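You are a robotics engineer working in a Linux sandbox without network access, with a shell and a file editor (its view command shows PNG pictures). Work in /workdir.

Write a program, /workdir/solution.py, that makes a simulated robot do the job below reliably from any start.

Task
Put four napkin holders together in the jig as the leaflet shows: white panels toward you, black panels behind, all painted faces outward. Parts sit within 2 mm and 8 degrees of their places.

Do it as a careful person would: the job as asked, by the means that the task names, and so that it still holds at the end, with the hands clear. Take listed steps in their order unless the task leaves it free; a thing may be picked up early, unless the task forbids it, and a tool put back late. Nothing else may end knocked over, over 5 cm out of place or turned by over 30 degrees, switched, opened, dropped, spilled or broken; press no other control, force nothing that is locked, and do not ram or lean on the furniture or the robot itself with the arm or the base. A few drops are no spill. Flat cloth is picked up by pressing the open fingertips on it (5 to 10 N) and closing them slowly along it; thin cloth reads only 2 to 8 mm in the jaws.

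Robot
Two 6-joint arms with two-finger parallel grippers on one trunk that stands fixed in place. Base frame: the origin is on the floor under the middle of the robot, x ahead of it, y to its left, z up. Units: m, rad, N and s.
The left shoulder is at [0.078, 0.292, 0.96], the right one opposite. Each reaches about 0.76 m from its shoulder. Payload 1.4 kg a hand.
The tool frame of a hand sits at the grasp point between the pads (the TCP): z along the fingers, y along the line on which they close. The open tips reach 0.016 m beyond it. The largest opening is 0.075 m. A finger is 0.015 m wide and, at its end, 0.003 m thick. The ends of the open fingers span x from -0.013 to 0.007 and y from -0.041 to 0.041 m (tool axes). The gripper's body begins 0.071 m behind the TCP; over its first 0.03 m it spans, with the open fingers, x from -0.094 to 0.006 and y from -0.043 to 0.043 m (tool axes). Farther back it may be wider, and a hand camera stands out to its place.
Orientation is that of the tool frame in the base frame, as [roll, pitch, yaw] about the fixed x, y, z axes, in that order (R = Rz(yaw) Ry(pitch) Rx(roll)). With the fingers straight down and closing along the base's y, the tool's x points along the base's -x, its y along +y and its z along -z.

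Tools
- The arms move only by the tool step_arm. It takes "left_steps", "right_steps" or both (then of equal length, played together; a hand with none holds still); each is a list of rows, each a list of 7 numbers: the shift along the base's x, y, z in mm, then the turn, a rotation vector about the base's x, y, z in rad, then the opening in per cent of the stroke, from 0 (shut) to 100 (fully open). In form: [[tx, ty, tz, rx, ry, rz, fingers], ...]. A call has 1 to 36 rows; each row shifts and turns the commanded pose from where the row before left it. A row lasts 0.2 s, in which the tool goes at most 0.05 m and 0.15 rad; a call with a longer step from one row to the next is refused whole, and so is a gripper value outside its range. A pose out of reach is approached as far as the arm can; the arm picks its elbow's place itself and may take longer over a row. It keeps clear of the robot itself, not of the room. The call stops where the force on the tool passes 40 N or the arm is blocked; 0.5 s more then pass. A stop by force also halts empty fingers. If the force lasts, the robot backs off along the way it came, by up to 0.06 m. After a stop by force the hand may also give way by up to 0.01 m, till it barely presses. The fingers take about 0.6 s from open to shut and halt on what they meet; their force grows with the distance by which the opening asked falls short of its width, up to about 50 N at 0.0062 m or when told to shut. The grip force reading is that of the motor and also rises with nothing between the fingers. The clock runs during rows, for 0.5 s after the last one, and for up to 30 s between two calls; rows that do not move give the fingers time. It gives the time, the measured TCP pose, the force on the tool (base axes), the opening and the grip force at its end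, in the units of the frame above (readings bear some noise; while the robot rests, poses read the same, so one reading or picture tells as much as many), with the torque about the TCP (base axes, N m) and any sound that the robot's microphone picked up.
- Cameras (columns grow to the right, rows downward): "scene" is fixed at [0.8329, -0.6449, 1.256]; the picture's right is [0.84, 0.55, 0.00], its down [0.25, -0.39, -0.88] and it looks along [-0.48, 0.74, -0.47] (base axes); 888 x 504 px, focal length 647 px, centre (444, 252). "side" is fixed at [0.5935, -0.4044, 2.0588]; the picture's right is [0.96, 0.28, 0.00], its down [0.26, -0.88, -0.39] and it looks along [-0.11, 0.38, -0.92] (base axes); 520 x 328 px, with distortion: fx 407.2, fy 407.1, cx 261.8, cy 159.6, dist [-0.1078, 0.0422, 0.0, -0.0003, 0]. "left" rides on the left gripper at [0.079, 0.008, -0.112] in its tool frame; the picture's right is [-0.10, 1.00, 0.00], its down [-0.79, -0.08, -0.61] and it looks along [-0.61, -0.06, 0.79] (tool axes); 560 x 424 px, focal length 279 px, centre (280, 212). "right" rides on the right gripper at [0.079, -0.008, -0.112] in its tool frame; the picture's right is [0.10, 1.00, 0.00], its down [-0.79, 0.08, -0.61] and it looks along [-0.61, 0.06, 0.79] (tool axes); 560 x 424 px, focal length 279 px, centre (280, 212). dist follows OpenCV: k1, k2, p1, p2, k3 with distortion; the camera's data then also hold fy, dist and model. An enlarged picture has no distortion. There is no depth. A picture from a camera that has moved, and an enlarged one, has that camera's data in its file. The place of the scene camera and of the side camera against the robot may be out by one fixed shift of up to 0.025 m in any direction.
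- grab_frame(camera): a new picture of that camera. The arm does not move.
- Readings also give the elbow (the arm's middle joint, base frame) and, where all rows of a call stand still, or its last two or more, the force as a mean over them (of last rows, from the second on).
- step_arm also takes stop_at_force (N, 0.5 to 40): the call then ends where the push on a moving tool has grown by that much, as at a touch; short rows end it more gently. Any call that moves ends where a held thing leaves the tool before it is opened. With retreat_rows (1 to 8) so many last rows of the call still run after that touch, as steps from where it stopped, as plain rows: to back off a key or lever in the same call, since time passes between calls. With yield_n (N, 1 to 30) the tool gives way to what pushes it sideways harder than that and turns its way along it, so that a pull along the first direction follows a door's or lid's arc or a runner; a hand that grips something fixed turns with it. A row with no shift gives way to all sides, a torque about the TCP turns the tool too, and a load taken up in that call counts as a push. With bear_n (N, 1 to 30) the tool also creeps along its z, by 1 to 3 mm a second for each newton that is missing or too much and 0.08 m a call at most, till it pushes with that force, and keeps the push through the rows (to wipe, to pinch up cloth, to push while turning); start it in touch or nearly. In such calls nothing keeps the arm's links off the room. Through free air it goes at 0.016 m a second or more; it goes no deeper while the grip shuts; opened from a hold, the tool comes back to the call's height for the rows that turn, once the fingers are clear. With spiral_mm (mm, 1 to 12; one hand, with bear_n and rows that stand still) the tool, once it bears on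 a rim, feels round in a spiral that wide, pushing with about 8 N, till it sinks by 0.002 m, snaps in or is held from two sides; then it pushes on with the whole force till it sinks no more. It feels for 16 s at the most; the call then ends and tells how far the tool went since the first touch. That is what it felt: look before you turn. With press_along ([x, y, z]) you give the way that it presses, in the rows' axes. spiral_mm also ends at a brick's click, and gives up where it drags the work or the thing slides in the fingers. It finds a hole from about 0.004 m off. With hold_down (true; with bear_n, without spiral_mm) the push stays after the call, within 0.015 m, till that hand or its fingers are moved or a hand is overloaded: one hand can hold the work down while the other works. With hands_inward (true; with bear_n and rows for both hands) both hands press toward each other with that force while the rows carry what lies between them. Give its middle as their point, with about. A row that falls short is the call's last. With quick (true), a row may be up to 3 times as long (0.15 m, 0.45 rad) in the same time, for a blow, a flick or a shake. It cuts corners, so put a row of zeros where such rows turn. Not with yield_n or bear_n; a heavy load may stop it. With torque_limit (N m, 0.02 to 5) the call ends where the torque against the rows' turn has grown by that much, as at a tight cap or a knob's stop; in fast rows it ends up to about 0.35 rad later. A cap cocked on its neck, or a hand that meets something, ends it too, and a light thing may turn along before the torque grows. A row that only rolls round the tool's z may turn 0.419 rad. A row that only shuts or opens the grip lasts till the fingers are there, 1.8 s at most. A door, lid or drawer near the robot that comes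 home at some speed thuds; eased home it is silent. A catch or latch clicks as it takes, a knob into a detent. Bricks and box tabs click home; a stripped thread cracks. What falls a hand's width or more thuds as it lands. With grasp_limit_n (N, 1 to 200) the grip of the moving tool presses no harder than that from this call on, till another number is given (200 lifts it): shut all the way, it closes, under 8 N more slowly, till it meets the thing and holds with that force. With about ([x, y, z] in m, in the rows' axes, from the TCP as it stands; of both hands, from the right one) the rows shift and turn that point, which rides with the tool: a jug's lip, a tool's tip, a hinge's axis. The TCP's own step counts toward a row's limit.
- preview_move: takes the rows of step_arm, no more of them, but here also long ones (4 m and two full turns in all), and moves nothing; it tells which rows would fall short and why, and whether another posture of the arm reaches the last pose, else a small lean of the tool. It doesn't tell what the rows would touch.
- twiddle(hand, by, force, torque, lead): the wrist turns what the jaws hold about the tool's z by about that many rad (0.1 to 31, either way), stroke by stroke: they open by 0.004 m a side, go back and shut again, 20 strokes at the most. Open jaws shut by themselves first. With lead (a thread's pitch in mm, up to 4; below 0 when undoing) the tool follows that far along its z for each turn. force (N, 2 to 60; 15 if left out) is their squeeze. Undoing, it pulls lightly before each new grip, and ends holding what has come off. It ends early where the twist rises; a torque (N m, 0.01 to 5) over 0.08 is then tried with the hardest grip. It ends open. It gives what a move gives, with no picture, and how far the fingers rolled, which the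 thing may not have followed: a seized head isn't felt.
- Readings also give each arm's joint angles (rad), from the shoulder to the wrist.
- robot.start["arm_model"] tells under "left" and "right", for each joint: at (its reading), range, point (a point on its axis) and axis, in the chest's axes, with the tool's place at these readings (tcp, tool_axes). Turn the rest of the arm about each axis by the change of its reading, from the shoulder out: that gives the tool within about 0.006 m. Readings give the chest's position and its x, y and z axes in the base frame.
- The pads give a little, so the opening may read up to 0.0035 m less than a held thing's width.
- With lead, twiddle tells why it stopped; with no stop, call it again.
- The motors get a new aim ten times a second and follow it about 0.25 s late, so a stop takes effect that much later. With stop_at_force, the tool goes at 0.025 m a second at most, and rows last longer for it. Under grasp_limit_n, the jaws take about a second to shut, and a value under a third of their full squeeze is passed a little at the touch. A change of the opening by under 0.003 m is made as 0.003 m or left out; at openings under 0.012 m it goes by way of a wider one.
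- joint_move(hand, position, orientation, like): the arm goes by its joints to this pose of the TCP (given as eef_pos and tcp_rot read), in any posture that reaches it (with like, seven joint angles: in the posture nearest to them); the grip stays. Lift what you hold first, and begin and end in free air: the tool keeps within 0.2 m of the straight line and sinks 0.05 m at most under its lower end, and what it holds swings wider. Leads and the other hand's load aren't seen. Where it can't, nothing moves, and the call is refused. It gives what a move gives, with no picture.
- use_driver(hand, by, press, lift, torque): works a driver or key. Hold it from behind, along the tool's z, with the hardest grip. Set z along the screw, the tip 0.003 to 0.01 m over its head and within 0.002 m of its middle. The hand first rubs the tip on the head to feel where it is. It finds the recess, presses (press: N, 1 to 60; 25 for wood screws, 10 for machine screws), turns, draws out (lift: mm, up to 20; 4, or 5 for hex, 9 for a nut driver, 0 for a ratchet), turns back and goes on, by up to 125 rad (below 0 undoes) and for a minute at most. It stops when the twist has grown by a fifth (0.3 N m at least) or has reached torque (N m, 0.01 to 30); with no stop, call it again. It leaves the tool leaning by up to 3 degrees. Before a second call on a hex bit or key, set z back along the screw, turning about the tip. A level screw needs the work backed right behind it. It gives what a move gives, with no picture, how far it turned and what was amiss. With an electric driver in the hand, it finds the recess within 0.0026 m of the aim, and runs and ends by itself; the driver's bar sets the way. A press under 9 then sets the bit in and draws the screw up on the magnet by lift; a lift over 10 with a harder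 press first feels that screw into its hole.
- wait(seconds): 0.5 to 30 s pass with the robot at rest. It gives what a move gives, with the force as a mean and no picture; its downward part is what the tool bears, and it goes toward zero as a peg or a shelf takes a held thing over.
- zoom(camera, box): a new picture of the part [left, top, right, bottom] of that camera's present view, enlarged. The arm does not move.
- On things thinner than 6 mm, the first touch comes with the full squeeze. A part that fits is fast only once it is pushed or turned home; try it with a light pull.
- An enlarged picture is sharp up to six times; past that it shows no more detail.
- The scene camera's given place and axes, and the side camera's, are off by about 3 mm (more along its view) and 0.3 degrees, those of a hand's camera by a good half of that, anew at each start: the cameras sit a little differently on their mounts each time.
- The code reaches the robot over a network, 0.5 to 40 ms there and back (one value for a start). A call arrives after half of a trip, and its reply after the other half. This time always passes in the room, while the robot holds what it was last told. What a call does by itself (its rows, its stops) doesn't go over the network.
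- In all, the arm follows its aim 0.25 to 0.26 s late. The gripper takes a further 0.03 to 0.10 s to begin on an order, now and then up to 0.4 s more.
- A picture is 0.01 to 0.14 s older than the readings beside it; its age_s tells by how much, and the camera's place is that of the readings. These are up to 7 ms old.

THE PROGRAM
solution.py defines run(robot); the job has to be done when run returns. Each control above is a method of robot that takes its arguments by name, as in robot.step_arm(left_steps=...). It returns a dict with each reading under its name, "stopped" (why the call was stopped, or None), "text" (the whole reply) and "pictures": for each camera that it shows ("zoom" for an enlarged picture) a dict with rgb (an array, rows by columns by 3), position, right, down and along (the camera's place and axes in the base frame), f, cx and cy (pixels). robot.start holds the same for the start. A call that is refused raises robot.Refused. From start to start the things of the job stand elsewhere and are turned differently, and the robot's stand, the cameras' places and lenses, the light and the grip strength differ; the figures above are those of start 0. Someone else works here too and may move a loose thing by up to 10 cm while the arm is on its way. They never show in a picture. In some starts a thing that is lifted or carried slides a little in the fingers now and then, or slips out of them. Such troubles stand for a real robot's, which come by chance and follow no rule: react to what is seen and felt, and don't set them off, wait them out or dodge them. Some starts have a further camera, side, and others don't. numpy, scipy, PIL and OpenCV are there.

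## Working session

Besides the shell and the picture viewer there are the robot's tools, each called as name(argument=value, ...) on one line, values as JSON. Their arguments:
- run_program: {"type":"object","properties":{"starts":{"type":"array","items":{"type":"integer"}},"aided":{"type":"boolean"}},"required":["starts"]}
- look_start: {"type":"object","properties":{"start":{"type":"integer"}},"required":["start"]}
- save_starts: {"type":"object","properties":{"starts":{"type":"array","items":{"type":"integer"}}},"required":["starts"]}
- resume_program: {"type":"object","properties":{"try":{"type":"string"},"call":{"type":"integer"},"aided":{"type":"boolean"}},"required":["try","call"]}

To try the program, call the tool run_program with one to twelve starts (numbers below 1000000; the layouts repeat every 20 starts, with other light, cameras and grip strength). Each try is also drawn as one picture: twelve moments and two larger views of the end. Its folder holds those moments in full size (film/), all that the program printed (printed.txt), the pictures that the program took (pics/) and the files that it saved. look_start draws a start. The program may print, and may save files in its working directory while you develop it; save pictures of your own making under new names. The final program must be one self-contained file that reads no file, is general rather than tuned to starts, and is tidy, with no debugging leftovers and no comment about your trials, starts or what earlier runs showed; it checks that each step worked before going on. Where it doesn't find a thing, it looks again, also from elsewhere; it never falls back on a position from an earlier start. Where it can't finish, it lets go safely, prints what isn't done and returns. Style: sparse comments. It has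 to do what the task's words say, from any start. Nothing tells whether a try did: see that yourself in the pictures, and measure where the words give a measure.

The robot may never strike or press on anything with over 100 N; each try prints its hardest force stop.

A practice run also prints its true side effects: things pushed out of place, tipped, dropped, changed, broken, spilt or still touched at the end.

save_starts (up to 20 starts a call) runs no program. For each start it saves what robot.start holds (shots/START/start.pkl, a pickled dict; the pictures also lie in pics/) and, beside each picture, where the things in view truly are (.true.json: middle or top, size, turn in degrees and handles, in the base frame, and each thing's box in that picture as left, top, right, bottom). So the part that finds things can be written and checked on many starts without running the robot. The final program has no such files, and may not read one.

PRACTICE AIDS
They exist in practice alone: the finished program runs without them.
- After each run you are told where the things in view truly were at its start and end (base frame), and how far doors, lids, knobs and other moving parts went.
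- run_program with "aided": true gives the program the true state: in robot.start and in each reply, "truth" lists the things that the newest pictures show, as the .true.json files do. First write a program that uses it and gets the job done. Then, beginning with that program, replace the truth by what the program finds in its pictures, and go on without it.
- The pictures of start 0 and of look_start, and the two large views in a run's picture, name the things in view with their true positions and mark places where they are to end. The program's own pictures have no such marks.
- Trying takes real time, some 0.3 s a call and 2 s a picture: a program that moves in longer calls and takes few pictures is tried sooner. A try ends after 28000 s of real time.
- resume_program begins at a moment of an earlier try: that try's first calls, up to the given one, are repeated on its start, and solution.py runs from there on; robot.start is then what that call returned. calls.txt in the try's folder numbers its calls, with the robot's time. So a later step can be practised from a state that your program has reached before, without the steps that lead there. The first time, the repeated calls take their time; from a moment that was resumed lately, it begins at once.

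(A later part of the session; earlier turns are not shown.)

```bash
cd /workdir; wc -l parts/*; cat dev/build.sh; cat parts/g_job.py
```

```text
    85 parts/a_head.py
   179 parts/b_shapes.py
   249 parts/c_vision.py
   364 parts/d_arm.py
   479 parts/e_cell.py
   425 parts/f_plan.py
   500 parts/g_job.py
  2281 total
#!/bin/bash
# dev/build.sh [main [checkpoint.pkl]] -> dev build with logging; no argument: final build
cd /workdir
if [ -z "$1" ]; then cat parts/*.py | grep -v '^ *log(' > solution.py; else
cat parts/*.py dev/debug.py dev/$1.py > solution.py
python3 -c "
import sys,zlib,base64
print('STATE=%r'%(base64.b64encode(zlib.compress(open(sys.argv[1],'rb').read())).decode() if len(sys.argv)>1 else ''))" $2 >> solution.py; fi
python3 -c "import ast;ast.parse(open('solution.py').read())"

# ---------------------------------------------------------------- the job

LEAN, PLAY = 2.5 * DEG, spread(0.5, (3, 0.5, 0.5))


def squared(part, grasp):
    """A grasp as the closed jaws make it: on the part's middle plane and square to it."""
    axis = np.eye(3)[abs(grasp[:3, 1]).argmax()]
    middle = (part.solids[0].low + part.solids[0].high) / 2
    closing = grasp[:3, 1] * np.sign(grasp[:3, 1] @ axis)
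    return nudged(grasp, np.r_[axis * (middle - grasp[:3, 3]), np.cross(closing, axis)])


def sits(part, place):
    limits = np.repeat([MM, DEG], 3) * ((2.5, 2.5, 2, 12, 2, 2) if place.pocket else (1.8, 1.8, 1.4, 1.8, 1.4, 1.6))
    return any(np.all(abs(gap(T, part.T)) < limits) for T in place.variants())


def lean(place):
    return abs(gap(place.T, place.part.T)[3])


class Job:
    def __init__(self, robot):
        self.cell = Cell(robot)
        self.plan = Planner(self.cell)
        rows = [[Place(f"{row} {side}", "base", shift(x, y, 0.0175))
                 for side, x in (("left", -0.064), ("right", 0.064))]
                for row, y in (("back", 0.046), ("front", -0.046))]
        slots = [("black", shift(y=0.02) @ HALF_TURN), ("white", shift(y=-0.02))]
        # The leaflet's order: all bases, then row by row from the back, black before white.
        self.steps = [rows[0] + rows[1]] + [[Place(pocket.name, kind, T, pocket) for pocket in row]
                                            for row in rows for kind, T in slots]
        self.places = [place for step in self.steps for place in step]
        self.walls = [place for place in self.places if place.pocket]
        self.fumbles, self.doubt = 0, False

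    # -- taking

    def sight(self, arm, part, needed=False):
        """Find a part again from close by. Unless that is needed, it may be hidden."""
        view = arm.shoot(arm.frame(carry(part.T, part.corners), 190))
        priors = [spread((0.5, 0.3, 0.2), (1, 0.2, 0.3))] if part.racked else [spread(2, 3), spread(6, 7)]
        seen = self.cell.refit(part, [view], priors)
        if seen is False or needed and not seen:
            self.cell.lose(part)
        return view

    def arrive(self, arm, part, tool, opening):
        """Go to a tool pose near a part, and tell whether the part lies as expected."""
        planned = part.T
        arm.other.park()
        arm.grip(opening)
        arm.travel(arm.joints(tool))
        if not arm.locate().placed and part.racked:
            raise Setback("the rack is not to be made out")
        self.cell.ground(part, self.sight(arm, part, needed=part.top[2, 2] > 0.8))
        return amiss(planned, part.T) < 5 * MM

    def clasp(self, arm, part, width):
        arm.grip(0)
        if not max(width - 0.0045, 1.2 * MM) < arm.opening < width + 0.003:
            arm.grip(arm.opening + 0.009)
            raise Setback(f"the {arm.side} hand did not get the {part.kind} part")
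        arm.load, arm.width, arm.grasp = part, width, squared(part, inv(part.T) @ arm.tool)
        part.racked = False
        self.cell.sync()

    def pick(self, arm, part, grip):
        lift, bodies = rise(part.kind), self.plan.surroundings(part)
        for opening in np.minimum(grip.opening + np.array([0.009, 0.004, 0]), STROKE):
            if np.isfinite(effort(arm, part.T @ grip.poses, opening, lift, bodies, stretch=True)[0]):
                break
        by_faces = grip.width < 0.01

        def tool(back):
            return approach(part, grip, back)[0]

        def look():
            return arm.locate() if by_faces else self.sight(arm, part)

        as_planned = self.arrive(arm, part, tool(0.06 if leans(part, grip) else lift), opening)
        if not as_planned and np.isinf(effort(arm, part.T @ grip.poses, opening, lift, bodies, 1, stretch=True)[0]):
            return
        arm.steer(lambda: tool(0.04 if by_faces else 0.016), look, 2 * MM)
        arm.steer(lambda: tool(0), look, 1.5 * MM, 3, pace=5 * MM, stop_at_force=28)
        if amiss(arm.tool, tool(0)) > 5.5 * MM or not by_faces and (arm.tool - tool(0))[2, 3] > 2.8 * MM:
            arm.balk(arm.joints(tool(0)))
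        log("   GRIP err", gap(tool(0), arm.tool) * U)
        self.clasp(arm, part, grip.width)
        start = arm.tool
        arm.move(shift(z=0.024 if by_faces else 0.018) @ start, pace=4 * MM)
        arm.move(shift(z=lift) @ start)

    def drag(self, part):
        """Slide a part over the table with the shut fingertips, at its side or on its face."""
        way = self.plan.coaxing(part)
        if way is None:
            raise Setback(f"a {part.kind} part lies out of reach")
        arm, touch, slide, pushes, end = way
        grip = inv(part.T) @ touch
        self.plan.tried.append(carry(touch, [0, 0, 0.016]))
        log("   STROKE", arm.side, "push" if pushes else "draw", six(touch), slide / MM, "to", six(end))

        def look():
            self.cell.ground(part, self.sight(arm, part))

        as_planned = self.arrive(arm, part, shift(z=0.03) @ touch, 0)
        bodies = self.plan.surroundings(part)
        if not as_planned and np.isinf(effort(arm, part.T @ grip[None], 0, 0.03, bodies, 1.5, stretch=True)[0]):
            return
        for height in (0.012, 0.001) if pushes else (0.003,):
            arm.steer(lambda: shift(z=height) @ part.T @ grip, look, 1.8 * MM, stop_at_force=28)
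        way = [arm.tool]
        if not pushes:
            tip = inv(part.top) @ part.T @ grip @ shift(z=0.016)
            hooks = -tip[2, 2] < math.cos(UPRIGHT) - 0.01
            way.append(shift(z=(part.T @ grip - arm.tool)[2, 3] - (0.011 if hooks else 0.005)) @ arm.tool)
            outward = part.top[:3, 1] * np.sign(tip[1, 3])
            way.append(shift(*outward * hooks * (0.012 if self.plan.yields(part, outward) else 0.0065)) @ way[-1])
        way.append(shift(*slide) @ way[-1])
        arm.follow(way + [shift(z=0.015) @ way[-1]], 4 * MM, stop_at_force=28)
        arm.move(shift(z=0.03) @ arm.tool)
        part.T = end
        self.cell.forget(part)
        self.plan.failures += 0.5

    # -- holding

    def gauge(self, arm, views):
        """Correct the held part's pose in the hand from pictures."""
        slides = [spread((2, 0.5, 2), (0.6, 2, 0.6), arm.tool), spread((8, 3, 8), (3, 10, 3), arm.tool)]
        pads = arm.tool @ shift(z=0.01)
        swivels = pads @ rot("y", np.array([22, -22, 44, -44, 66, -66, 88, -88]) * DEG) @ inv(pads) @ arm.load.T
        if not self.cell.refit(arm.load, views, slides, swivels):
            raise Setback(f"the {arm.load.kind} part is not to be made out in the hand")
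        arm.grasp = inv(arm.load.T) @ arm.tool

    @staticmethod
    def release(arm):
        start, arm.load = arm.tool, None
        arm.grip(arm.width + 0.009)
        arm.move(shift(z=0.045) @ start, pace=8 * MM)

    def lay_down(self, arm, tool):
        part = arm.load
        arm.other.park()
        arm.travel(arm.joints(shift(z=0.045) @ tool))
        arm.locate()
        arm.steer(lambda: tool, arm.locate, 1.5 * MM, 3, pace=6 * MM, stop_at_force=20)
        self.release(arm)
        part.T = shift(z=2 * part.half[2] - part.top[2, 3]) @ part.level()

    def discard(self, arm):
        part = arm.load
        self.lay_down(arm, self.plan.dumping(arm))
        self.cell.forget(part)

    def hand_over(self, giver, places):
        taker, part = giver.other, giver.load
        q, grip = self.plan.meeting(giver, places)
        taker.park()
        giver.travel(q)
        giver.locate()
        taker.grip(grip.width + 0.023)

        def tool(back):
            return part.T @ grip.poses[0] @ shift(z=-back)

        # The taker sees the part edge on as it closes in, so it has a look at the face beforehand.
        face = part.T @ FACES[part.kind][0]
        towards = (tool(0.05) @ taker.mount - face)[:3, 3]
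        towards /= norm(towards)
        normal = face[:3, 2] * np.sign(face[:3, 2] @ (towards + [0, 0, 1]))
        facing = towards + 0.8 * normal + [0, 0, 0.4]
        taker.face([face[:3, 3] + 0.006 * normal], span=(0.17, 0.24), facing=facing)
        self.gauge(giver, [taker.shoot(taker.frame(carry(part.T, part.corners), 190))])
        taker.travel(taker.joints(tool(0.05)))
        taker.steer(lambda: tool(0.035), None, 3 * MM)
        try:
            taker.steer(lambda: tool(0), None, 2 * MM, 3, pace=6 * MM, stop_at_force=20)
            self.clasp(taker, part, grip.width)
        except Setback:
            taker.move(tool(0.05), pace=8 * MM)
            raise
        giver.load = None
        giver.grip(giver.width + 0.021)
        giver.move(giver.tool @ shift(z=-0.05), pace=8 * MM)

    # -- setting in

    def lay_in(self, arm, home, look):
        """Dip one corner of a base into its pocket, then lay it flat against the end wall and the side wall in turn."""
        corners = CORNERS * [0.05, 0.025, 0] - [0, 0, 0.0055]
        pivots = shift(*corners.T)
        edges = home @ pivots @ rot("x", -7 * DEG * CORNERS[:, 1]) @ inv(pivots)
        dips = edges @ pivots @ rot("y", 3.5 * DEG * CORNERS[:, 0]) @ inv(pivots)
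        cost = effort(arm, shift(z=0.006) @ dips @ arm.grasp, 0.05, 0.01, self.plan.surroundings(), slack=1)
        k = np.argmin(cost + random.uniform(0, 0.2, 4))
        dip, edge = dips[k], edges[k]

        def tool(T, along, across, up=1.2):
            return shift(*(home[:3, :3] @ (CORNERS[k] * [along, across, 0]) + [0, 0, up]) * MM) @ T @ arm.grasp

        def heights():
            return (carry(arm.load.T, corners) - carry(home, corners))[:, 2]

        arm.steer(lambda: tool(dip, -3, -3, 7), look, 3 * MM, 2)
        for _ in range(3):
            arm.move(tool(dip, -3, -3), pace=2.5 * MM)
            look()
            if heights()[k] < 2.5 * MM:
                break
        # It hovers meanwhile: pressed down, it would not slide, and pressed sideways, it would not sink.
        arm.follow([arm.tool, tool(dip, 4, -3), tool(edge, 3.5, -3), tool(edge, 0, -2), tool(edge, 0, 4),
                    tool(home, 0, 3.5), tool(home, 0, 0, 0), tool(home, 0, 0, -3)], 2 * MM)
        look()
        return heights().max() < 2.4 * MM

    @staticmethod
    def slot_in(arm, place, look):
        """Lower a panel's tabs into their slots; where they land beside them, lift, correct and lower again."""
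        def tool(up):
            return shift(z=up) @ place.T @ arm.grasp

        def height():
            return carry(inv(place.T) @ arm.load.T, [[-0.03, 0, 0], [0.03, 0, 0]])[:, 2].max()

        arm.steer(lambda: tool(0.008), look, 1.6 * MM, 3)
        way = [arm.tool]
        for _ in range(6):
            step = damped(gap(arm.load.T, place.T)) * [1, 1, 0, 1, 1, 1]
            above = nudged(way[-1], step) if len(way) > 1 else nudged(arm.tool, step)
            depth = 0.011 if len(way) > 1 else (arm.load.T - place.T)[2, 3] + 0.0025
            arm.follow(way + [above, shift(z=-depth) @ above], 1.8 * MM)
            look()
            log("   LAND", gap(place.T, arm.load.T) * U)
            if (arm.load.T - place.T)[2, 3] > 7.5 * MM:
                return False
            if (arm.load.T - place.T)[2, 3] < 3 * MM:
                for _ in range(2):
                    if height() > 1 * MM:
                        arm.move(shift(z=-0.002) @ tool(0), pace=1 * MM)
                        look()
                return height() < 3.5 * MM
            way = [arm.tool, shift(z=0.011) @ arm.tool]
        return False

    def insert(self, arm, place):
        cell, part, helper = self.cell, arm.load, arm.other
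        way = np.argmin(self.plan.placing(arm, part, held(arm), place, slack=1))

        def tool(height):
            return shift(z=height) @ place.variants()[way] @ arm.grasp

        helper.park()
        arm.travel(arm.joints(tool(rise(part.kind))))
        arm.locate()
        around = carry(place.T, grid((-0.06, 0.06), (-0.03, 0.03), (-0.005, 0.02)).T)
        if place.pocket:
            arm.move(tool(0.03))
            helper.face(carry(place.T, grid((-0.04, 0, 0.04), 0, 0.004).T), span=(0.16, 0.24),
                        facing=(0, -0.82, 0.57), bodies=arm.bodies(arm.joints(tool(0))))

        def second_view():
            points = np.vstack([around, carry(part.T, part.corners)])
            return [helper.locate(helper.frame(points))] if place.pocket else []

        def look():
            views = [arm.locate(arm.frame(around, 260))] + second_view()
            if not any(view.placed for view in views):
                raise Setback("the jig is not to be made out")
            if place.pocket:
                cell.refit(place.pocket.part, views, [spread((0.3, 0.3, 0.02), (0.02, 0.02, 0.3))])
            self.gauge(arm, views)
            log("   LOOK err", gap(place.variants()[way], part.T) * U)
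            return views

        for _ in range(4):
            self.verify(look())
            if not np.isfinite(self.plan.placing(arm, part, held(arm), place, slack=1.5)[way, 0]):
                raise Setback(f"the {part.kind} part lies badly in the hand")
            arm.steer(lambda: tool(0.014), look, 4 * MM)
            if self.slot_in(arm, place, look) if place.pocket else self.lay_in(arm, place.variants()[way], look):
                break
            arm.move(shift(z=0.016) @ arm.tool, pace=5 * MM)
        else:
            raise Setback(f"the {part.kind} part does not go in")
        self.release(arm)
        cell.wait(1.5)
        views = [arm.locate(arm.frame(around, 260))] + second_view()
        if not cell.refit(part, views, [PLAY if place.pocket else spread(1, 1.5), spread(5, 6)]):
            cell.lose(part)
        log("   FINAL err", gap(place.variants()[way], part.T) * U)
        if not sits(part, place):
            raise Setback(f"the {part.kind} part does not sit")
        if not place.pocket:
            part.T = part.T @ HALF_TURN if way else part.T
            part.T = nudged(place.T, gap(place.T, part.T) * [1, 1, 0, 0, 0, 1])
        place.part, part.seat, self.plan.failures = part, place, 0
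        arm.barred, helper.barred, self.plan.tried = [], [], []
        self.verify(views, place)
        self.steady(place)

    # -- keeping the panels up

    def overlook(self):
        """Pictures of the holders from both sides."""
        views = []
        for arm in self.cell.nearest_arms(np.zeros(3))[::-1]:
            arm.other.park()
            with contextlib.suppress(Setback):
                arm.face([[0, 0, 0.1]], span=(0.2, 0.28), facing=(-0.45 if arm.side == "left" else 0.45, -0.45, 0.77))
                views.append(arm.locate(arm.frame(grid((-0.13, 0.13), (-0.09, 0.09), (0, 0.09)).T)))
        if not any(view.placed for view in views):
            raise Setback("the holders are not to be made out")
        return views

    def upset(self, views, *known):
        """The places whose panels, by these pictures, do not stand as they should."""
        views = [view for view in views if view.placed]
        for place in self.walls[::-1]:
            if place.part and views and place not in known:
                before = place.part.T
                seen = self.cell.refit(place.part, views, [PLAY])
                log("   VERIFY", place.kind, place.name, seen, gap(place.T, place.part.T) * U)
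                if seen is False or not sits(place.part, place):
                    place.part.T = before
                    yield place

    def verify(self, views, *known):
        """Check on the standing panels in passing. A glimpse can only raise a doubt."""
        for place in self.upset(views, *known):
            place.alarms += 1
            if place.alarms <= 2:
                self.doubt = True
                raise Setback(f"the {place.name} {place.kind} panel seems to have left its place")

    def inspect(self):
        """Look the holders over, and open the places whose panels have left them."""
        for place in self.upset(self.overlook()):
            self.cell.forget(place.part)
            place.part = None
        self.doubt = False

    def right(self, place):
        """The slots leave a panel room to lean; taking hold of it from above sets it upright."""
        place.rightings += 1
        arm, tool = self.plan.righting(place)
        raised = shift(z=0.045) @ tool
        if arm.room(arm.joints(np.array([tool, raised])), arm.other.bodies()).min() < TRANSIT:
            arm.other.park()
        arm.grip(0.021)
        arm.travel(arm.joints(raised))
        arm.steer(lambda: raised, arm.locate, 2 * MM)
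        arm.steer(lambda: shift(z=0.002) @ tool, arm.locate, 1.5 * MM, 2, pace=6 * MM, stop_at_force=20)
        arm.grip(0)
        arm.width, place.part.T = 0.003, place.T
        arm.move(shift(z=-0.002) @ arm.tool)
        self.release(arm)
        self.cell.wait(1.5)
        self.verify([arm.locate(arm.frame(carry(place.T, grid((-0.06, 0.06), (-0.045, 0.045), (0, 0.04)).T), 260))])

    def steady(self, touched=None):
        """Set upright the panels that lean, the worst first; True if there was none."""
        for count in itertools.count():
            leaning = [place for place in self.walls if place.part and place.rightings < 12
                       and lean(place) > LEAN * (0.6 if place is touched else 1)]
            if not leaning:
                return count == 0
            touched = max(leaning, key=lean)
            self.right(touched)

    # -- the whole

    def deliver(self, arm):
        """Set the held part in; where this grip is unfit or has failed twice, change it."""
        part, plan = arm.load, self.plan
        places = plan.open_places(part, self.due(part.kind))
        if not places or self.fumbles >= 5:
            return self.discard(arm)
        if arm.width > 0.01:
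            with contextlib.suppress(Setback):
                self.gauge(arm, [arm.shoot(arm.frame(carry(part.T, part.corners)))])
        costs = [plan.placing(arm, part, held(arm), place, slack=1).min() for place in places]
        log("HOLD", arm.side, six(arm.grasp), np.array(costs))
        if np.isfinite(costs).any() and self.fumbles != 2:
            return self.insert(arm, places[np.argmin(costs)])
        if part.kind == "base" and arm.grasp[2, 2] < 0:
            return self.lay_down(arm, plan.resting_spot(arm, [pocket for pocket in self.steps[0] if not pocket.part]))
        return self.hand_over(arm, places)

    def choose(self, places):
        """Pick up the most fitting part for one of these places, or make one fit to be picked up."""
        cell, plan, kind, options = self.cell, self.plan, places[0].kind, []
        for part in cell.loose(kind):
            way = plan.fetch(part, places)
            if not way and part.top[2, 2] < 0.8:
                way = plan.fetch(part, places, slack=1) or plan.fetch(part, places, slack=2.5)
            if not way and part.racked:
                continue
            cost = way[1].cost[0] if way else 5 * REGRIP + random.uniform(0, 1 + 10 * plan.failures)
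            cost -= 6 * REGRIP * any(plan.covers(part, place) for place in places) + 3 * REGRIP * (not part.racked)
            # Far black panels go first, while the hand can lean over the jig; near white ones while places are many.
            options.append((cost + {"base": 0, "black": -2000, "white": 100}[kind] * part.T[1, 3], part, way))
        if not options:
            raise Setback(f"the {kind} parts are out of reach")
        _, part, way = min(options, key=lambda option: option[0])
        log("CHOOSE", kind, six(part.T), [round(o[0], 1) for o in options], way and (way[0].side, six(way[1].poses[0]), way[1].cost))
        try:
            if way:
                self.pick(way[0], part, way[1])
            else:
                self.drag(part)
        except Setback:
            # It may have been nudged or misjudged, so it is looked for afresh.
            if part in cell.loose() and not part.racked:
                cell.forget(part)
            raise

    def withdraw(self):
        """Let go of what has tumbled in the jaws, and lift the hands that are down among things."""
        for arm in self.cell.arms:
            if not arm.load and not arm.asked and arm.opening > 1.5 * MM:
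                arm.grip(0.03)
            if arm.room(arm.q[None], self.cell.scene(), cargo=arm.cargo)[0] < TRANSIT:
                arm.move(shift(z=0.045) @ arm.tool, pace=8 * MM)

    def due(self, kind=None):
        """The open places of the first step that is not held up by a stray part of another kind."""
        steps = [[place for place in step if not place.part and kind in (None, place.kind)] for step in self.steps]
        for places in filter(None, steps):
            strays = [part for part in self.cell.loose() if part.kind != places[0].kind]
            if not places[0].pocket or not any(self.plan.covers(part, place) for part in strays for place in places):
                return places
        return next(filter(None, steps), [])

    def recover(self):
        """Find the missing parts. A panel that turns out to stand in its place stays there."""
        places = [place for place in self.places if not place.part]
        self.cell.search(RACKS + [(place.kind, place.T) for place in places])
        for place in places:
            for part in self.cell.loose(place.kind):
                if place.pocket and sits(part, place):
                    place.part, part.seat = part, place

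    def advance(self):
        """Do what comes next; True once all is done and checked."""
        holder = next((arm for arm in self.cell.arms if arm.load), None)
        if self.doubt:
            self.inspect()
        elif self.cell.missing():
            self.recover()
        elif holder:
            self.deliver(holder)
        elif self.due():
            self.choose(self.due())
        else:
            self.inspect()
            return not self.due() and self.steady()
        return False

    def work(self):
        for _ in range(250):
            try:
                if self.plan.failures:
                    self.withdraw()
                if self.advance():
                    return
                self.fumbles = 0
            except (Setback, self.cell.robot.Refused) as reason:
                log("SETBACK", reason)
                self.plan.failures += 1
                self.fumbles += 1
                if self.plan.failures > 16:
                    raise
        raise Setback("the work makes no headway")

    def leave(self):
        """Lay down whatever is still held, and take the hands clear."""
        for arm in sorted(self.cell.arms, key=lambda arm: arm.load is not None) * 2:
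            with contextlib.suppress(Setback, self.cell.robot.Refused):
                self.withdraw()
                if arm.load:
                    self.discard(arm)
                arm.park()


def run(robot):
    job = Job(robot)
    try:
        job.cell.survey()
        job.work()
    except Exception as reason:
        print(f"Stopped: {reason}.")
    if job.cell.rig:
        job.leave()
    undone = [f"{place.name} {place.kind}" for place in job.places if not place.part or lean(place) > LEAN]
    print(f"Not done: {', '.join(undone)}." if undone else "The four napkin holders are put together.")
```

```bash
cd /workdir; cat parts/f_plan.py
```

```text
# ---------------------------------------------------------------- choosing grips

HALF_TURN = rot("z", math.pi)
REGRIP = 20.0
UPRIGHT = 20 * DEG
STRIDE, GYRATIONS = 4 * MM, (30 * MM, 60 * MM)
FAR = 0.7


class Grips:
    """Tool poses in a part's frame, the width that they hold, and what speaks against each."""

    def __init__(self, poses, width, cost):
        self.poses, self.width, self.cost = poses, width, cost + np.zeros(len(poses))
        self.opening = min(width + 0.011, STROKE)

    def where(self, chosen):
        return Grips(self.poses[chosen], self.width, self.cost[chosen])

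    def best(self, extra, count):
        """The cheapest few, once this is added to their cost."""
        total = self.cost + extra
        return Grips(self.poses, self.width, total).where(np.argsort(total)[:min(count, np.isfinite(total).sum())])


def edge_grips(top, width, depth, places):
    """Across a lying part whose upper face has the frame top, with the fingertips this deep."""
    along, tilt, cant, veer, flip = grid(np.array(places) * MM, np.arange(-58.5, 59, 6.5) * DEG,
                                         np.array([0, 9, -9]) * DEG, np.array([0, 8, -8]) * DEG, [0, math.pi])
    height = -depth + 6.3 * MM * abs(np.sin(tilt)) - 0.44 * width * abs(np.sin(cant))
    poses = shift(along, 0, height) @ rot("z", veer) @ rot("x", cant) @ rot("z", flip) @ rot("y", math.pi + tilt)
    outmost = abs(along) + width / 2 * abs(veer)
    cost = tilt ** 2 + 20 * abs(along) + 8 * abs(cant) + 10 * abs(veer) + 500 * np.maximum(outmost - 0.042, 0)
    fits = (outmost < 0.047) & ((veer == 0) | (abs(tilt) > 0.7) & (abs(along) > 0.03))
    return Grips(top @ poses @ shift(z=-0.016), width, cost).where(fits)


def face_grips():
    """On the faces of a panel, from all round its rim."""
    rim = np.array([(x, z) for x in (-38, -26, -13, 0, 13, 26, 38) for z in (11, 57)]
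                   + [(x, z) for x in (-38, 38) for z in (26, 42)]
                   + [(x, z) for x in (-49, -45, 45, 49) for z in (52, 58)]) * MM
    spot, tilt, flip = grid(range(len(rim)), np.arange(-180, 180, 7.5) * DEG, [0, math.pi])
    x, z = rim[spot.astype(int)].T
    poses = shift(x, 0, z) @ rot("y", math.pi + tilt) @ rot("z", flip)
    tips, roots = (abs(carry(poses, [[0, 0, depth]])[:, 0] - [0, 0, 0.0344]) for depth in (0.016, -0.024))
    fits = (tips[:, 0] < 0.044) & (tips[:, 2] < 0.028) & ((roots[:, 0] > 0.05) | (roots[:, 2] > 0.0344))
    return Grips(poses, 0.003, 0.5 * tilt ** 2 + 15 * abs(x) + 5000 * np.maximum(abs(x) - 0.04, 0)).where(fits)


GRIPS = {"base": [edge_grips(top, 0.05, 0.0047, [0, 4, -4, 15, -15, 28, -28, 36, -36, 42, -42, 46, -46])
                  for top in FACES["base"]],
         "white": [face_grips()] + [edge_grips(top, 0.069, 0.0027, [0, 6, -6]) for top in FACES["white"]]}
GRIPS["black"] = GRIPS["white"]


class Place:
    """Where a part belongs: a pocket of the jig, or a pair of slots in the base that lies in a pocket."""

    def __init__(self, name, kind, T, pocket=None):
        self.name, self.kind, self.local, self.pocket = name, kind, T, pocket
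        self.part, self.rightings, self.alarms = None, 0, 0

    @property
    def T(self):
        if self.pocket is None:
            return self.local
        return (self.pocket.part.T if self.pocket.part else self.pocket.local) @ self.local

    def variants(self):
        return [self.T, self.T @ HALF_TURN] if self.kind == "base" else [self.T]


def rise(kind):
    """How far a part is lifted before it travels."""
    return 0.045 if kind == "base" else 0.095


def leans(part, grips):
    return grips.width < 0.01 and part.top[2, 2] > 0.1


def approach(part, grips, back):
    """Tool poses this far back from grips: the jaws come from above, but slide along the faces of a part that leans."""
    tools = part.T @ grips.poses
    return tools @ shift(z=-back) if leans(part, grips) else shift(z=back) @ tools


def held(arm):
    return Grips(arm.grasp[None], arm.width, 0)


def effort(arm, tools, opening, lift, bodies, slack=0, stretch=False):
    """Cost of working at each tool pose and rising from it; infinite where the arm cannot. Slack trims the margins."""
    q = arm.joints(shift(z=np.array([0, 0.15, 0.5, 1]) * lift)[:, None] @ tools)
    margin = leeway(q, stretch).min(0) + 0.05 * slack
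    able = np.flatnonzero(margin > 0)
    for level in q:
        if len(able):
            able = able[arm.room(level[able], bodies, opening) > -(0.4 + 1.5 * slack) * MM]
    cost = np.full(len(tools), np.inf)
    # The robot's own guard halts a hand that comes close to the trunk.
    hand = carry(arm.root @ forward(q[0, able])[-1], hand_skin(opening)[0])
    cramped = 35 * MM - clearance(hand, 0, [Body(TRUNK, arm.cell.chest)], 35 * MM)
    cost[able] = 15000 * cramped ** 2 + 2 * REGRIP * (cramped > 14 * MM)
    cost[able] += 0.15 / (margin[able] + 0.05) + 8 * stretch * np.maximum(0.6 - q[0, able, 2], 0)
    return cost


def blindness(arm, tools, cost, part, bodies):
    """These costs of tool poses at a lying part, raised where other things hide the part from the hand's camera."""
    able = np.flatnonzero(np.isfinite(cost))
    marks = carry(part.top, grid((-1, 0, 1), (-1, 1), 0).T * part.half)
    eyes = (shift(z=0.02) @ tools[able] @ arm.mount)[:, None, :3, 3]
    lines = np.linspace(marks, eyes, 24, axis=2)[:, :, 2:-4].reshape(-1, 18, 3)
    hidden = clearance(lines, 3 * MM, bodies, 1 * MM).reshape(-1, len(marks)) < 0
    return cost + np.bincount(able, 30 * hidden.mean(1) ** 2, len(cost))


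def apart(holding, grips):
    """The room that each grip leaves to a hand that holds the part, also on its way in."""
    first = Body(finger_solids(min(holding.width + 0.021, STROKE)) + PALM, shift(z=1) @ holding.poses[0])
    points, margins = hand_skin(min(grips.width + 0.023, STROKE))
    tools = shift(z=1) @ grips.poses
    return np.min([clearance(carry(tools @ shift(z=-back), points), margins + 4 * MM, [first])
                   for back in (0, 0.02, 0.045)], axis=0)


def relief(points, bodies):
    """How high the bodies stand at these points, as seen from far above."""
    view = View(dict(rgb=np.zeros((1, 1, 3)), f=100, cx=0.5, cy=0.5, position=(0, 0, 100),
                     right=(1, 0, 0), down=(0, -1, 0), along=(0, 0, -1)))
    return 100 - view.cast(points[..., :2] * [1, -1], bodies)[0]


def track(part, spot, way, gyration):
    """Level poses of a part's top, stride by stride, as it slides and turns before a fingertip that goes this way."""
    poses = [part.level() @ inv(part.T) @ part.top]
    inward = way @ poses[0][:3, :3]
    for stride in range(50):
        normal = poses[-1][:3, :3] @ inward
        lever = np.cross(spot + stride * STRIDE * way - poses[-1][:3, 3], normal)[2]
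        if abs(lever) > abs(inward[[1, 0, 2]]) @ part.half:
            break
        turn = STRIDE * (normal @ way) / (gyration ** 2 + lever ** 2)
        poses.append(nudged(poses[-1], turn * np.r_[gyration ** 2 * normal, 0, 0, lever]))
    return np.array(poses)


def shoves(part):
    """Spots on a part's upright sides, each with the way into it and tool poses from which shut fingertips push."""
    count, middle = 30000, part.top @ shift(z=-part.half[2])
    limits = (-math.pi, 0, -math.pi, 0), (math.pi, 1.1, math.pi, 7 * MM)
    heading, tilt, roll, depth = random.uniform(*limits, (count, 4)).T
    tools = rot("z", heading) @ rot("y", math.pi - tilt) @ rot("z", roll)
    ends = carry(tools, np.vstack([solid.corners for solid in finger_solids(0)[::3]]))
    for side in np.vstack([np.eye(3), -np.eye(3)]):
        way = -middle[:3, :3] @ side * [1, 1, 0]
        if norm(way) < 0.7:
            continue
        way /= norm(way)
        front = ends[np.arange(count), (ends @ (way - [0, 0, 1.4])).argmax(1)]
        flanks = ends - front[:, None]
        overhang = (flanks @ way / np.maximum(flanks[..., 2], 3 * MM)).max(1)
        starts = -front - np.outer(5 * MM + overhang * (depth + part.half[2]), way) - np.outer(depth, [0, 0, 1])
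        along = np.eye(3)[abs(np.cross(way, [0, 0, 1]) @ middle[:3, :3]).argmax()]
        for aside in (0, 0.35, -0.35, 0.7, -0.7):
            spot = carry(middle, (side + aside * along) * part.half)
            cost = tilt ** 2 + 25 * overhang ** 2 + 3 * abs(aside) + 1000 * (7 * MM - depth)
            yield Grips(shift(*(spot + starts).T) @ tools, 0, cost).where(overhang < 1.2), spot, [way]


class Planner:
    def __init__(self, cell):
        self.cell, self.failures, self.tried = cell, 0, []

    def surroundings(self, *without):
        return self.cell.scene(*without) + [self.cell.trunk()]

    def picking(self, arm, part, grips, slack=0):
        lift, bodies = rise(part.kind), self.surroundings(part)
        cost = effort(arm, part.T @ grips.poses, grips.opening, lift, bodies, slack, stretch=grips.width > 0.01)
        for back in (0.03, 0.06) if leans(part, grips) else ():
            cost += effort(arm, approach(part, grips, back), grips.opening, 0, bodies, slack)
        return cost if grips.width < 0.01 else blindness(arm, part.T @ grips.poses, cost, part, bodies)

    @functools.cache
    def setter(self, place):
        """The arm that is most at ease over a panel's place. Only this one leaves the other room to watch."""
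        poses = GRIPS[place.kind][0].poses
        tools = place.T @ poses[poses[:, 2, 2] < -0.85]
        return max(self.cell.arms, key=lambda arm: leeway(arm.joints(shift(z=rise(place.kind)) @ tools)).max())

    def placing(self, arm, part, grips, place, slack=0):
        """Cost of setting a part in its place with each grip, for each way round."""
        cost = np.full((len(place.variants()), len(grips.poses)), np.inf)
        if place.pocket and not part.seat and arm is not self.setter(place):
            return cost
        steady = ((abs(grips.poses[:, 0, 3]) < 0.031 + 0.005 * slack) & (grips.poses[:, 2, 2] < -0.6 + 0.06 * slack)
                  & (abs(grips.poses[:, 1, 1]) > 0.9))
        bodies = self.surroundings(part)
        for row, T in zip(cost, place.variants()):
            row[steady] = effort(arm, T @ grips.poses[steady], grips.opening - 0.003, rise(part.kind), bodies, slack)
        return cost

    def setters(self, arm, part, place, count):
        """The best grips with which this arm can set a part in its place."""
        grips = GRIPS[part.kind][0]
        return grips.best(self.placing(arm, part, grips, place).min(0), count)

    def righting(self, place):
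        """The arm and the tool pose for taking hold of a panel in its place, near where a hand is now."""
        options = []
        for arm in self.cell.arms:
            grips = GRIPS[place.kind][0]
            cost = grips.cost + self.placing(arm, place.part, grips, place, slack=1)[0]
            for k in np.flatnonzero(np.isfinite(cost)):
                tool = place.T @ grips.poses[k]
                options.append((cost[k] + 30 * amiss(arm.tool, shift(z=0.045) @ tool), arm, tool))
        if not options:
            raise Setback(f"the {place.name} {place.kind} panel leans out of reach")
        return min(options, key=lambda option: option[0])[1:]

    @staticmethod
    def covers(part, place):
        """Whether a loose part is in the way of a place."""
        column = np.vstack([carry(shift(z=z) @ place.T, SKINS[place.kind]) for z in (0, 0.006, 0.012)])
        return clearance(column[None], 0, [part])[0] < 3 * MM

    def open_places(self, part, places):
        others = [other for other in self.cell.loose() if other is not part]
        return [place for place in places if not any(self.covers(other, place) for other in others)]

    def onward(self, arm, part, grips, places):
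        """Cost of getting a part from each grip of this arm into one of the places."""
        if part.kind == "base" and grips.poses[0, 2, 2] < 0:
            cost = np.full(len(grips.poses), REGRIP)
        else:
            own = any(len(self.setters(arm, part, place, 1).poses) for place in places)
            cost = np.full(len(grips.poses), (2 if own else 3) * REGRIP)
            for place in places:
                final = self.setters(arm.other, part, place, 6)
                for k in range(len(final.poses)):
                    spare = apart(final.where([k]), grips)
                    cost = np.minimum(cost, np.where(spare > 3 * MM, REGRIP + final.cost[k] - 100 * spare + 2, np.inf))
        for place in self.open_places(part, places):
            cost = np.minimum(cost, self.placing(arm, part, grips, place).min(0))
        return cost

    def fetch(self, part, places, slack=0):
        """The cheapest way to pick a part up, as an arm and a grip, or None."""
        options = []
        for arm, grips in itertools.product(self.cell.arms, GRIPS[part.kind]):
            grips = grips.best(self.picking(arm, part, grips, slack), 400)
            if len(grips.poses):
                whim = random.uniform(0, 1.5 * self.failures + 1e-9, len(grips.poses))
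                options.append((arm, grips.best(self.onward(arm, part, grips, places) + whim, 1)))
        return min(options, key=lambda option: option[1].cost[0], default=None)

    def resting_spot(self, arm, pockets):
        """A tool pose that lays the held base on free table, whence it can be taken to a pocket."""
        part, bodies = arm.load, self.surroundings()
        x, y, yaw = grid(np.arange(-0.42, 0.43, 0.03), np.arange(-0.16, 0.17, 0.025), np.arange(0, 360, 15) * DEG)
        spots = shift(x, y, 0.0055) @ rot("z", yaw)
        rim = carry(spots, part.skin * [1, 1, 0] + [0, 0, 0.004])
        spots = spots[(rim[..., 1].min(1) > TABLE_EDGE) & (clearance(rim, 0, bodies) > 9 * MM)]
        closing = arm.grasp[:3, 1] * np.sign(arm.grasp[1, 1])
        grasp = rot("x", -math.atan2(closing[2], closing[1])) @ arm.grasp
        points, margins = hand_skin(0.061)
        # Where the hand would meet the table first, the base goes down with its far end leading.
        grasps = rot("y", np.arange(-12, 13, 2) * DEG) @ grasp
        lowest = np.minimum((carry(grasps, points)[..., 2] - margins).min(1), carry(grasps, arm.cargo)[..., 2].min(1))
        grasp = shift(z=-0.005 - lowest.max()) @ grasps[lowest.argmax()]
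        cost = effort(arm, spots @ grasp, 0.061, 0.045, bodies)
        spots, cost = spots[np.isfinite(cost)], cost[np.isfinite(cost)]
        onward = 3 * REGRIP + 100 * norm(spots[:, :2, 3] - (self.cell.rig.floor() @ shift(0.4))[:2, 3], axis=1)
        for taker, pocket in itertools.product(self.cell.arms, pockets):
            grips = self.setters(taker, part, pocket, 4)
            for grip, extra in zip(grips.poses, grips.cost):
                onward = np.minimum(onward, effort(taker, spots @ grip, grips.opening + 0.008, 0.045, bodies) + extra)
        if not len(spots):
            raise Setback("no free spot to lay a base on")
        return spots[np.argmin(cost + onward)] @ grasp

    def meeting(self, giver, places):
        """Where the giver should hold its part out, and the grip with which the other hand takes it."""
        taker, part, bodies = giver.other, giver.load, self.surroundings()
        grips = GRIPS[part.kind][0]
        spare = apart(held(giver), grips)
        grips = grips.best(np.where(spare > 0, -100 * spare, np.inf), 600)
        grips = grips.best(self.onward(taker, part, grips, places), 600)
        ways = shift(z=np.array([0, -0.05]))
        for count in (30, 60, 60, 150, 600):
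            chosen = grips.where(grips.cost < grips.cost[:1] + REGRIP / 2) if count < 600 else grips
            chosen = chosen.best(random.uniform(0, count / 100, len(chosen.cost)), count)
            spots = random.uniform((0.28, -0.2, 0.88), (0.52, 0.2, 1.05), (20000, 3))
            poses = shift(*carry(self.cell.rig.floor(), spots).T)
            poses[:, :3, :3] = Rotation.random(len(poses), random).as_matrix()
            poses = poses[poses[:, 1, 3] > TABLE_EDGE + 0.05]
            q = giver.joints(poses @ giver.grasp @ ways[:, None])
            keep = np.flatnonzero(leeway(q).min(0) > 0.15)[:60000 // count]
            poses, own, q = poses[keep], leeway(q[:, keep]).min(0), q[0, keep]
            reach = taker.joints(poses[:, None] @ chosen.poses @ ways[:, None, None])
            other = leeway(reach).min(0)
            cost = (0.3 / own + abs(q - giver.q) @ LEVERS + 6 * poses[:, 2, 3])[:, None] + chosen.cost
            cost = np.where(other > 0.1, cost + 0.3 / np.maximum(other, 0.1), np.inf)
            cheapest = np.argsort(cost, axis=None)[:min(150, np.isfinite(cost).sum())]
            for i, k in zip(*np.unravel_index(cheapest, cost.shape)):
                if (giver.room(q[i, None], bodies, cargo=giver.cargo)[0] > TRANSIT
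                        and taker.room(reach[:, i, k], bodies + giver.bodies(q[i])[1:]).min() > 1.5 * TRANSIT):
                    return q[i], chosen.where([k])
        raise Setback("the hands find no way to meet")

    def dumping(self, arm):
        """A tool pose that brings the held part down onto free table, as flat as may be."""
        x, y, heading, tilt, roll = random.uniform((-0.4, -0.15, -3.2, 0, -3.2), (0.4, 0.15, 3.2, 1, 3.2), (4000, 5)).T
        tools = shift(x, y) @ rot("z", heading) @ rot("y", math.pi - tilt) @ rot("z", roll)
        tools[:, 2, 3] = 2 * MM - carry(tools, arm.cargo)[..., 2].min(1)
        cargo, bodies = carry(tools, arm.cargo), self.surroundings()
        free = (clearance(cargo * [1, 1, 0] + [0, 0, 0.01], 0, bodies) > 9 * MM) & (cargo[..., 1].min(1) > TABLE_EDGE)
        cost = effort(arm, tools[free], arm.width + 0.009, 0.045, bodies) + 100 * cargo[free, :, 2].max(1)
        if not np.isfinite(cost).any():
            raise Setback("no free spot to lay a part on")
        return tools[free][np.argmin(cost)]

    def yields(self, part, way):
        """Whether a lying part is free to slide a little this way."""
        points = carry(part.top, part.underside * [1, 1, 0.5]) + 6 * MM * way
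        return clearance(points[None], 0, self.cell.scene(part))[0] > 0

    def draws(self, part):
        """Tool poses from which the shut fingertips can draw a lying part along by its face.

        Upright fingertips hold by friction. Slanted ones slide, so they start beside a slot and hook a corner into it.
        """
        count = 100000
        hook = (random.uniform(size=count) < 0.95) & (part.kind == "base")
        heading, roll = random.uniform(-math.pi, math.pi, (2, count))
        tilt = np.where(hook, random.uniform(0.5, 1.1, count), random.uniform(-UPRIGHT, UPRIGHT, count))
        tools = rot("z", heading) @ rot("y", math.pi - tilt) @ rot("z", roll * hook)
        tips = carry(tools, grid((-0.0055, 0.0055), (-0.003, 0.003), (0.016, 0.01)).T)
        weight = np.exp((tips[..., 2].min(1, keepdims=True) - tips[..., 2]) / (0.2 * MM))
        lowest = np.einsum("nk,nkc->nc", weight / weight.sum(1, keepdims=True), tips)
        flanks = tips - lowest[:, None]
        blunt = (abs(flanks[..., :2]) * [0.25, 0.4] - flanks[..., 2:]).max((1, 2)) > 0.1 * MM
        spots = random.uniform(-1, 1, (count, 3)) * (part.half - 10 * MM) * [1, 1, 0]
        spots[hook] = np.sign(spots[hook]) * [0.028, 0.015, 0]
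        tools[:, :3, 3] = spots - lowest
        under = carry(part.top, part.underside)
        gaps = np.minimum(clearance(under[:, None], 0, self.surroundings(part)), under[:, 2] - under[:, 2].min())
        borne = part.underside[gaps < 2.5 * MM, None, :2] + grid((-MM, MM), (-MM, MM)).T
        sides = ConvexHull(borne.reshape(-1, 2)).equations
        overhang = np.maximum((spots[:, :2] @ sides[:, :2].T + sides[:, 2]).max(1) + 3 * MM, 0)
        free = np.where(spots[:, 1] > 0, self.yields(part, part.top[:3, 1]), self.yields(part, -part.top[:3, 1]))
        cost = tilt ** 2 + 20 * norm(spots, axis=1) + 600 * overhang + 40 * (hook & ~free)
        return Grips(shift(z=0.002) @ part.top @ tools, 0, cost).where(~(hook & blunt))

    def slides(self, part, spot, way, gyration):
        """The poses in which a part comes to rest along its track, up to shortly before anything blocks it."""
        levels, thickness, tops = track(part, spot, way, gyration), 2 * part.half[2], []
        grounds = carry(levels @ inv(levels[0]) @ part.top, part.underside)
        grounds[..., 2] = relief(grounds, self.cell.scene(part))
        for level, ground in zip(levels, grounds):
            blocked = tops and carry(inv(tops[-1]), ground)[:, 2].max() > 2.4 * MM - thickness
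            if blocked or level[1, 3] < TABLE_EDGE + 0.025 or abs(level[0, 3]) > TABLE_END:
                break
            planes = ConvexHull(np.vstack([ground, [*level[:2, 3], -1]]) - level[:3, 3]).equations
            planes = planes[planes[:, 2] > 0.1]
            *normal, offset = planes[np.argmax(planes[:, 3] / planes[:, 2])]
            tops.append(nudged(level, np.r_[0, 0, (thickness - offset) / normal[2], np.cross([0, 0, 1], normal)]))
        return [top @ inv(part.top) @ part.T for top in tops[:-2]]

    def prospect(self, part, T):
        """What it would cost to go on with a part that lay at T."""
        start, grips = part.T, GRIPS[part.kind][0]
        part.T = T
        ease = np.sort(np.concatenate([grips.cost + self.picking(arm, part, grips) for arm in self.cell.arms]))
        slots = carry(part.top, grid((-0.028, 0.028), (-0.02, 0.02), 0).T)
        distance = min(norm((slots - (self.cell.rig.floor() @ arm.root)[:3, 3])[:, :2], axis=1).min()
                       for arm in self.cell.arms)
        stranded = 100 * distance + 200 * (distance > FAR or not part.on_table) + 5000 * max(distance - FAR, 0)
        cost = min(ease[12] + 800 * (1 - part.top[2, 2]), stranded)
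        part.T = start
        return cost

    def coaxing(self, part):
        """How to slide a part towards where it can be gripped.

        Gives the arm, the tool's first pose, its shift, whether it pushes at a side, and where the part should end.
        """
        bodies, now, best, most = self.surroundings(part), self.prospect(part, part.T), None, -np.inf
        # A propped part skids aside when pushed uphill, and fingertips on its face hold only for a short way.
        strokes = [(tools, spot, ways, True, np.clip(0.75 + 2.5 * part.top[:3, 2] @ ways[0], 0.1, 0.75))
                   for tools, spot, ways in shoves(part)]
        if part.top[2, 2] > 0.8:
            ways, level = rot("z", np.arange(18) * 20 * DEG)[:, :3, 0], part.top[2, 2] > math.cos(5 * DEG)
            strokes.append((self.draws(part), part.top[:3, 3], ways, False, 0.9 if level else 0.25))
        strokes.sort(key=lambda stroke: -stroke[-1])
        for (tools, spot, ways, pushes, chance), arm in itertools.product(strokes, self.cell.arms):
            if chance * now <= most:
                continue
            tips = carry(tools.poses, [[0, 0, 0.016]])[:, 0]
            repeats = sum(norm(tips - tip, axis=1) < 0.01 for tip in self.tried)
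            tools = tools.best(np.where(leeway(arm.joints(tools.poses), stretch=True) > 0, 80 * repeats, np.inf), 2000)
            cost = effort(arm, tools.poses, 0, 0.03, bodies + [part] * pushes, stretch=True)
            cost += 400 * np.maximum(0.55 - arm.joints(tools.poses)[:, 2], 0)
            tools = tools.best(blindness(arm, tools.poses, cost, part, bodies), 60)
            for way in ways if len(tools.poses) else ():
                able = tools
                # How much a pushed part turns depends on where it bears, so both extremes count.
                tracks = [self.slides(part, spot, way, gyration) for gyration in GYRATIONS[:1 + pushes]]
                for stride, ends in enumerate(zip(*tracks)):
                    slide = (stride + 2) * STRIDE * way
                    q = arm.joints(shift(*slide) @ able.poses)
                    able = able.where((leeway(q, stretch=True) > 0) & (arm.room(q, bodies, 0) > -0.4 * MM))
                    gain = chance * now - 0.5 * able.cost.min(initial=np.inf) - 20 * norm(slide)
                    if gain <= most or not pushes and ends[0][2, 3] > part.T[2, 3] + 2 * MM:
                        break
                    if stride in ((7, 12, 18, 25, 35, 47) if part.on_table and not pushes else (4, 7, 10, 14, 19)):
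                        for end in ends:
                            gain -= chance * self.prospect(part, end) / len(ends) if gain > most else 0
                        if gain > most:
                            best, most = (arm, able.poses[0], slide, pushes, ends[-1]), gain
        return best
```

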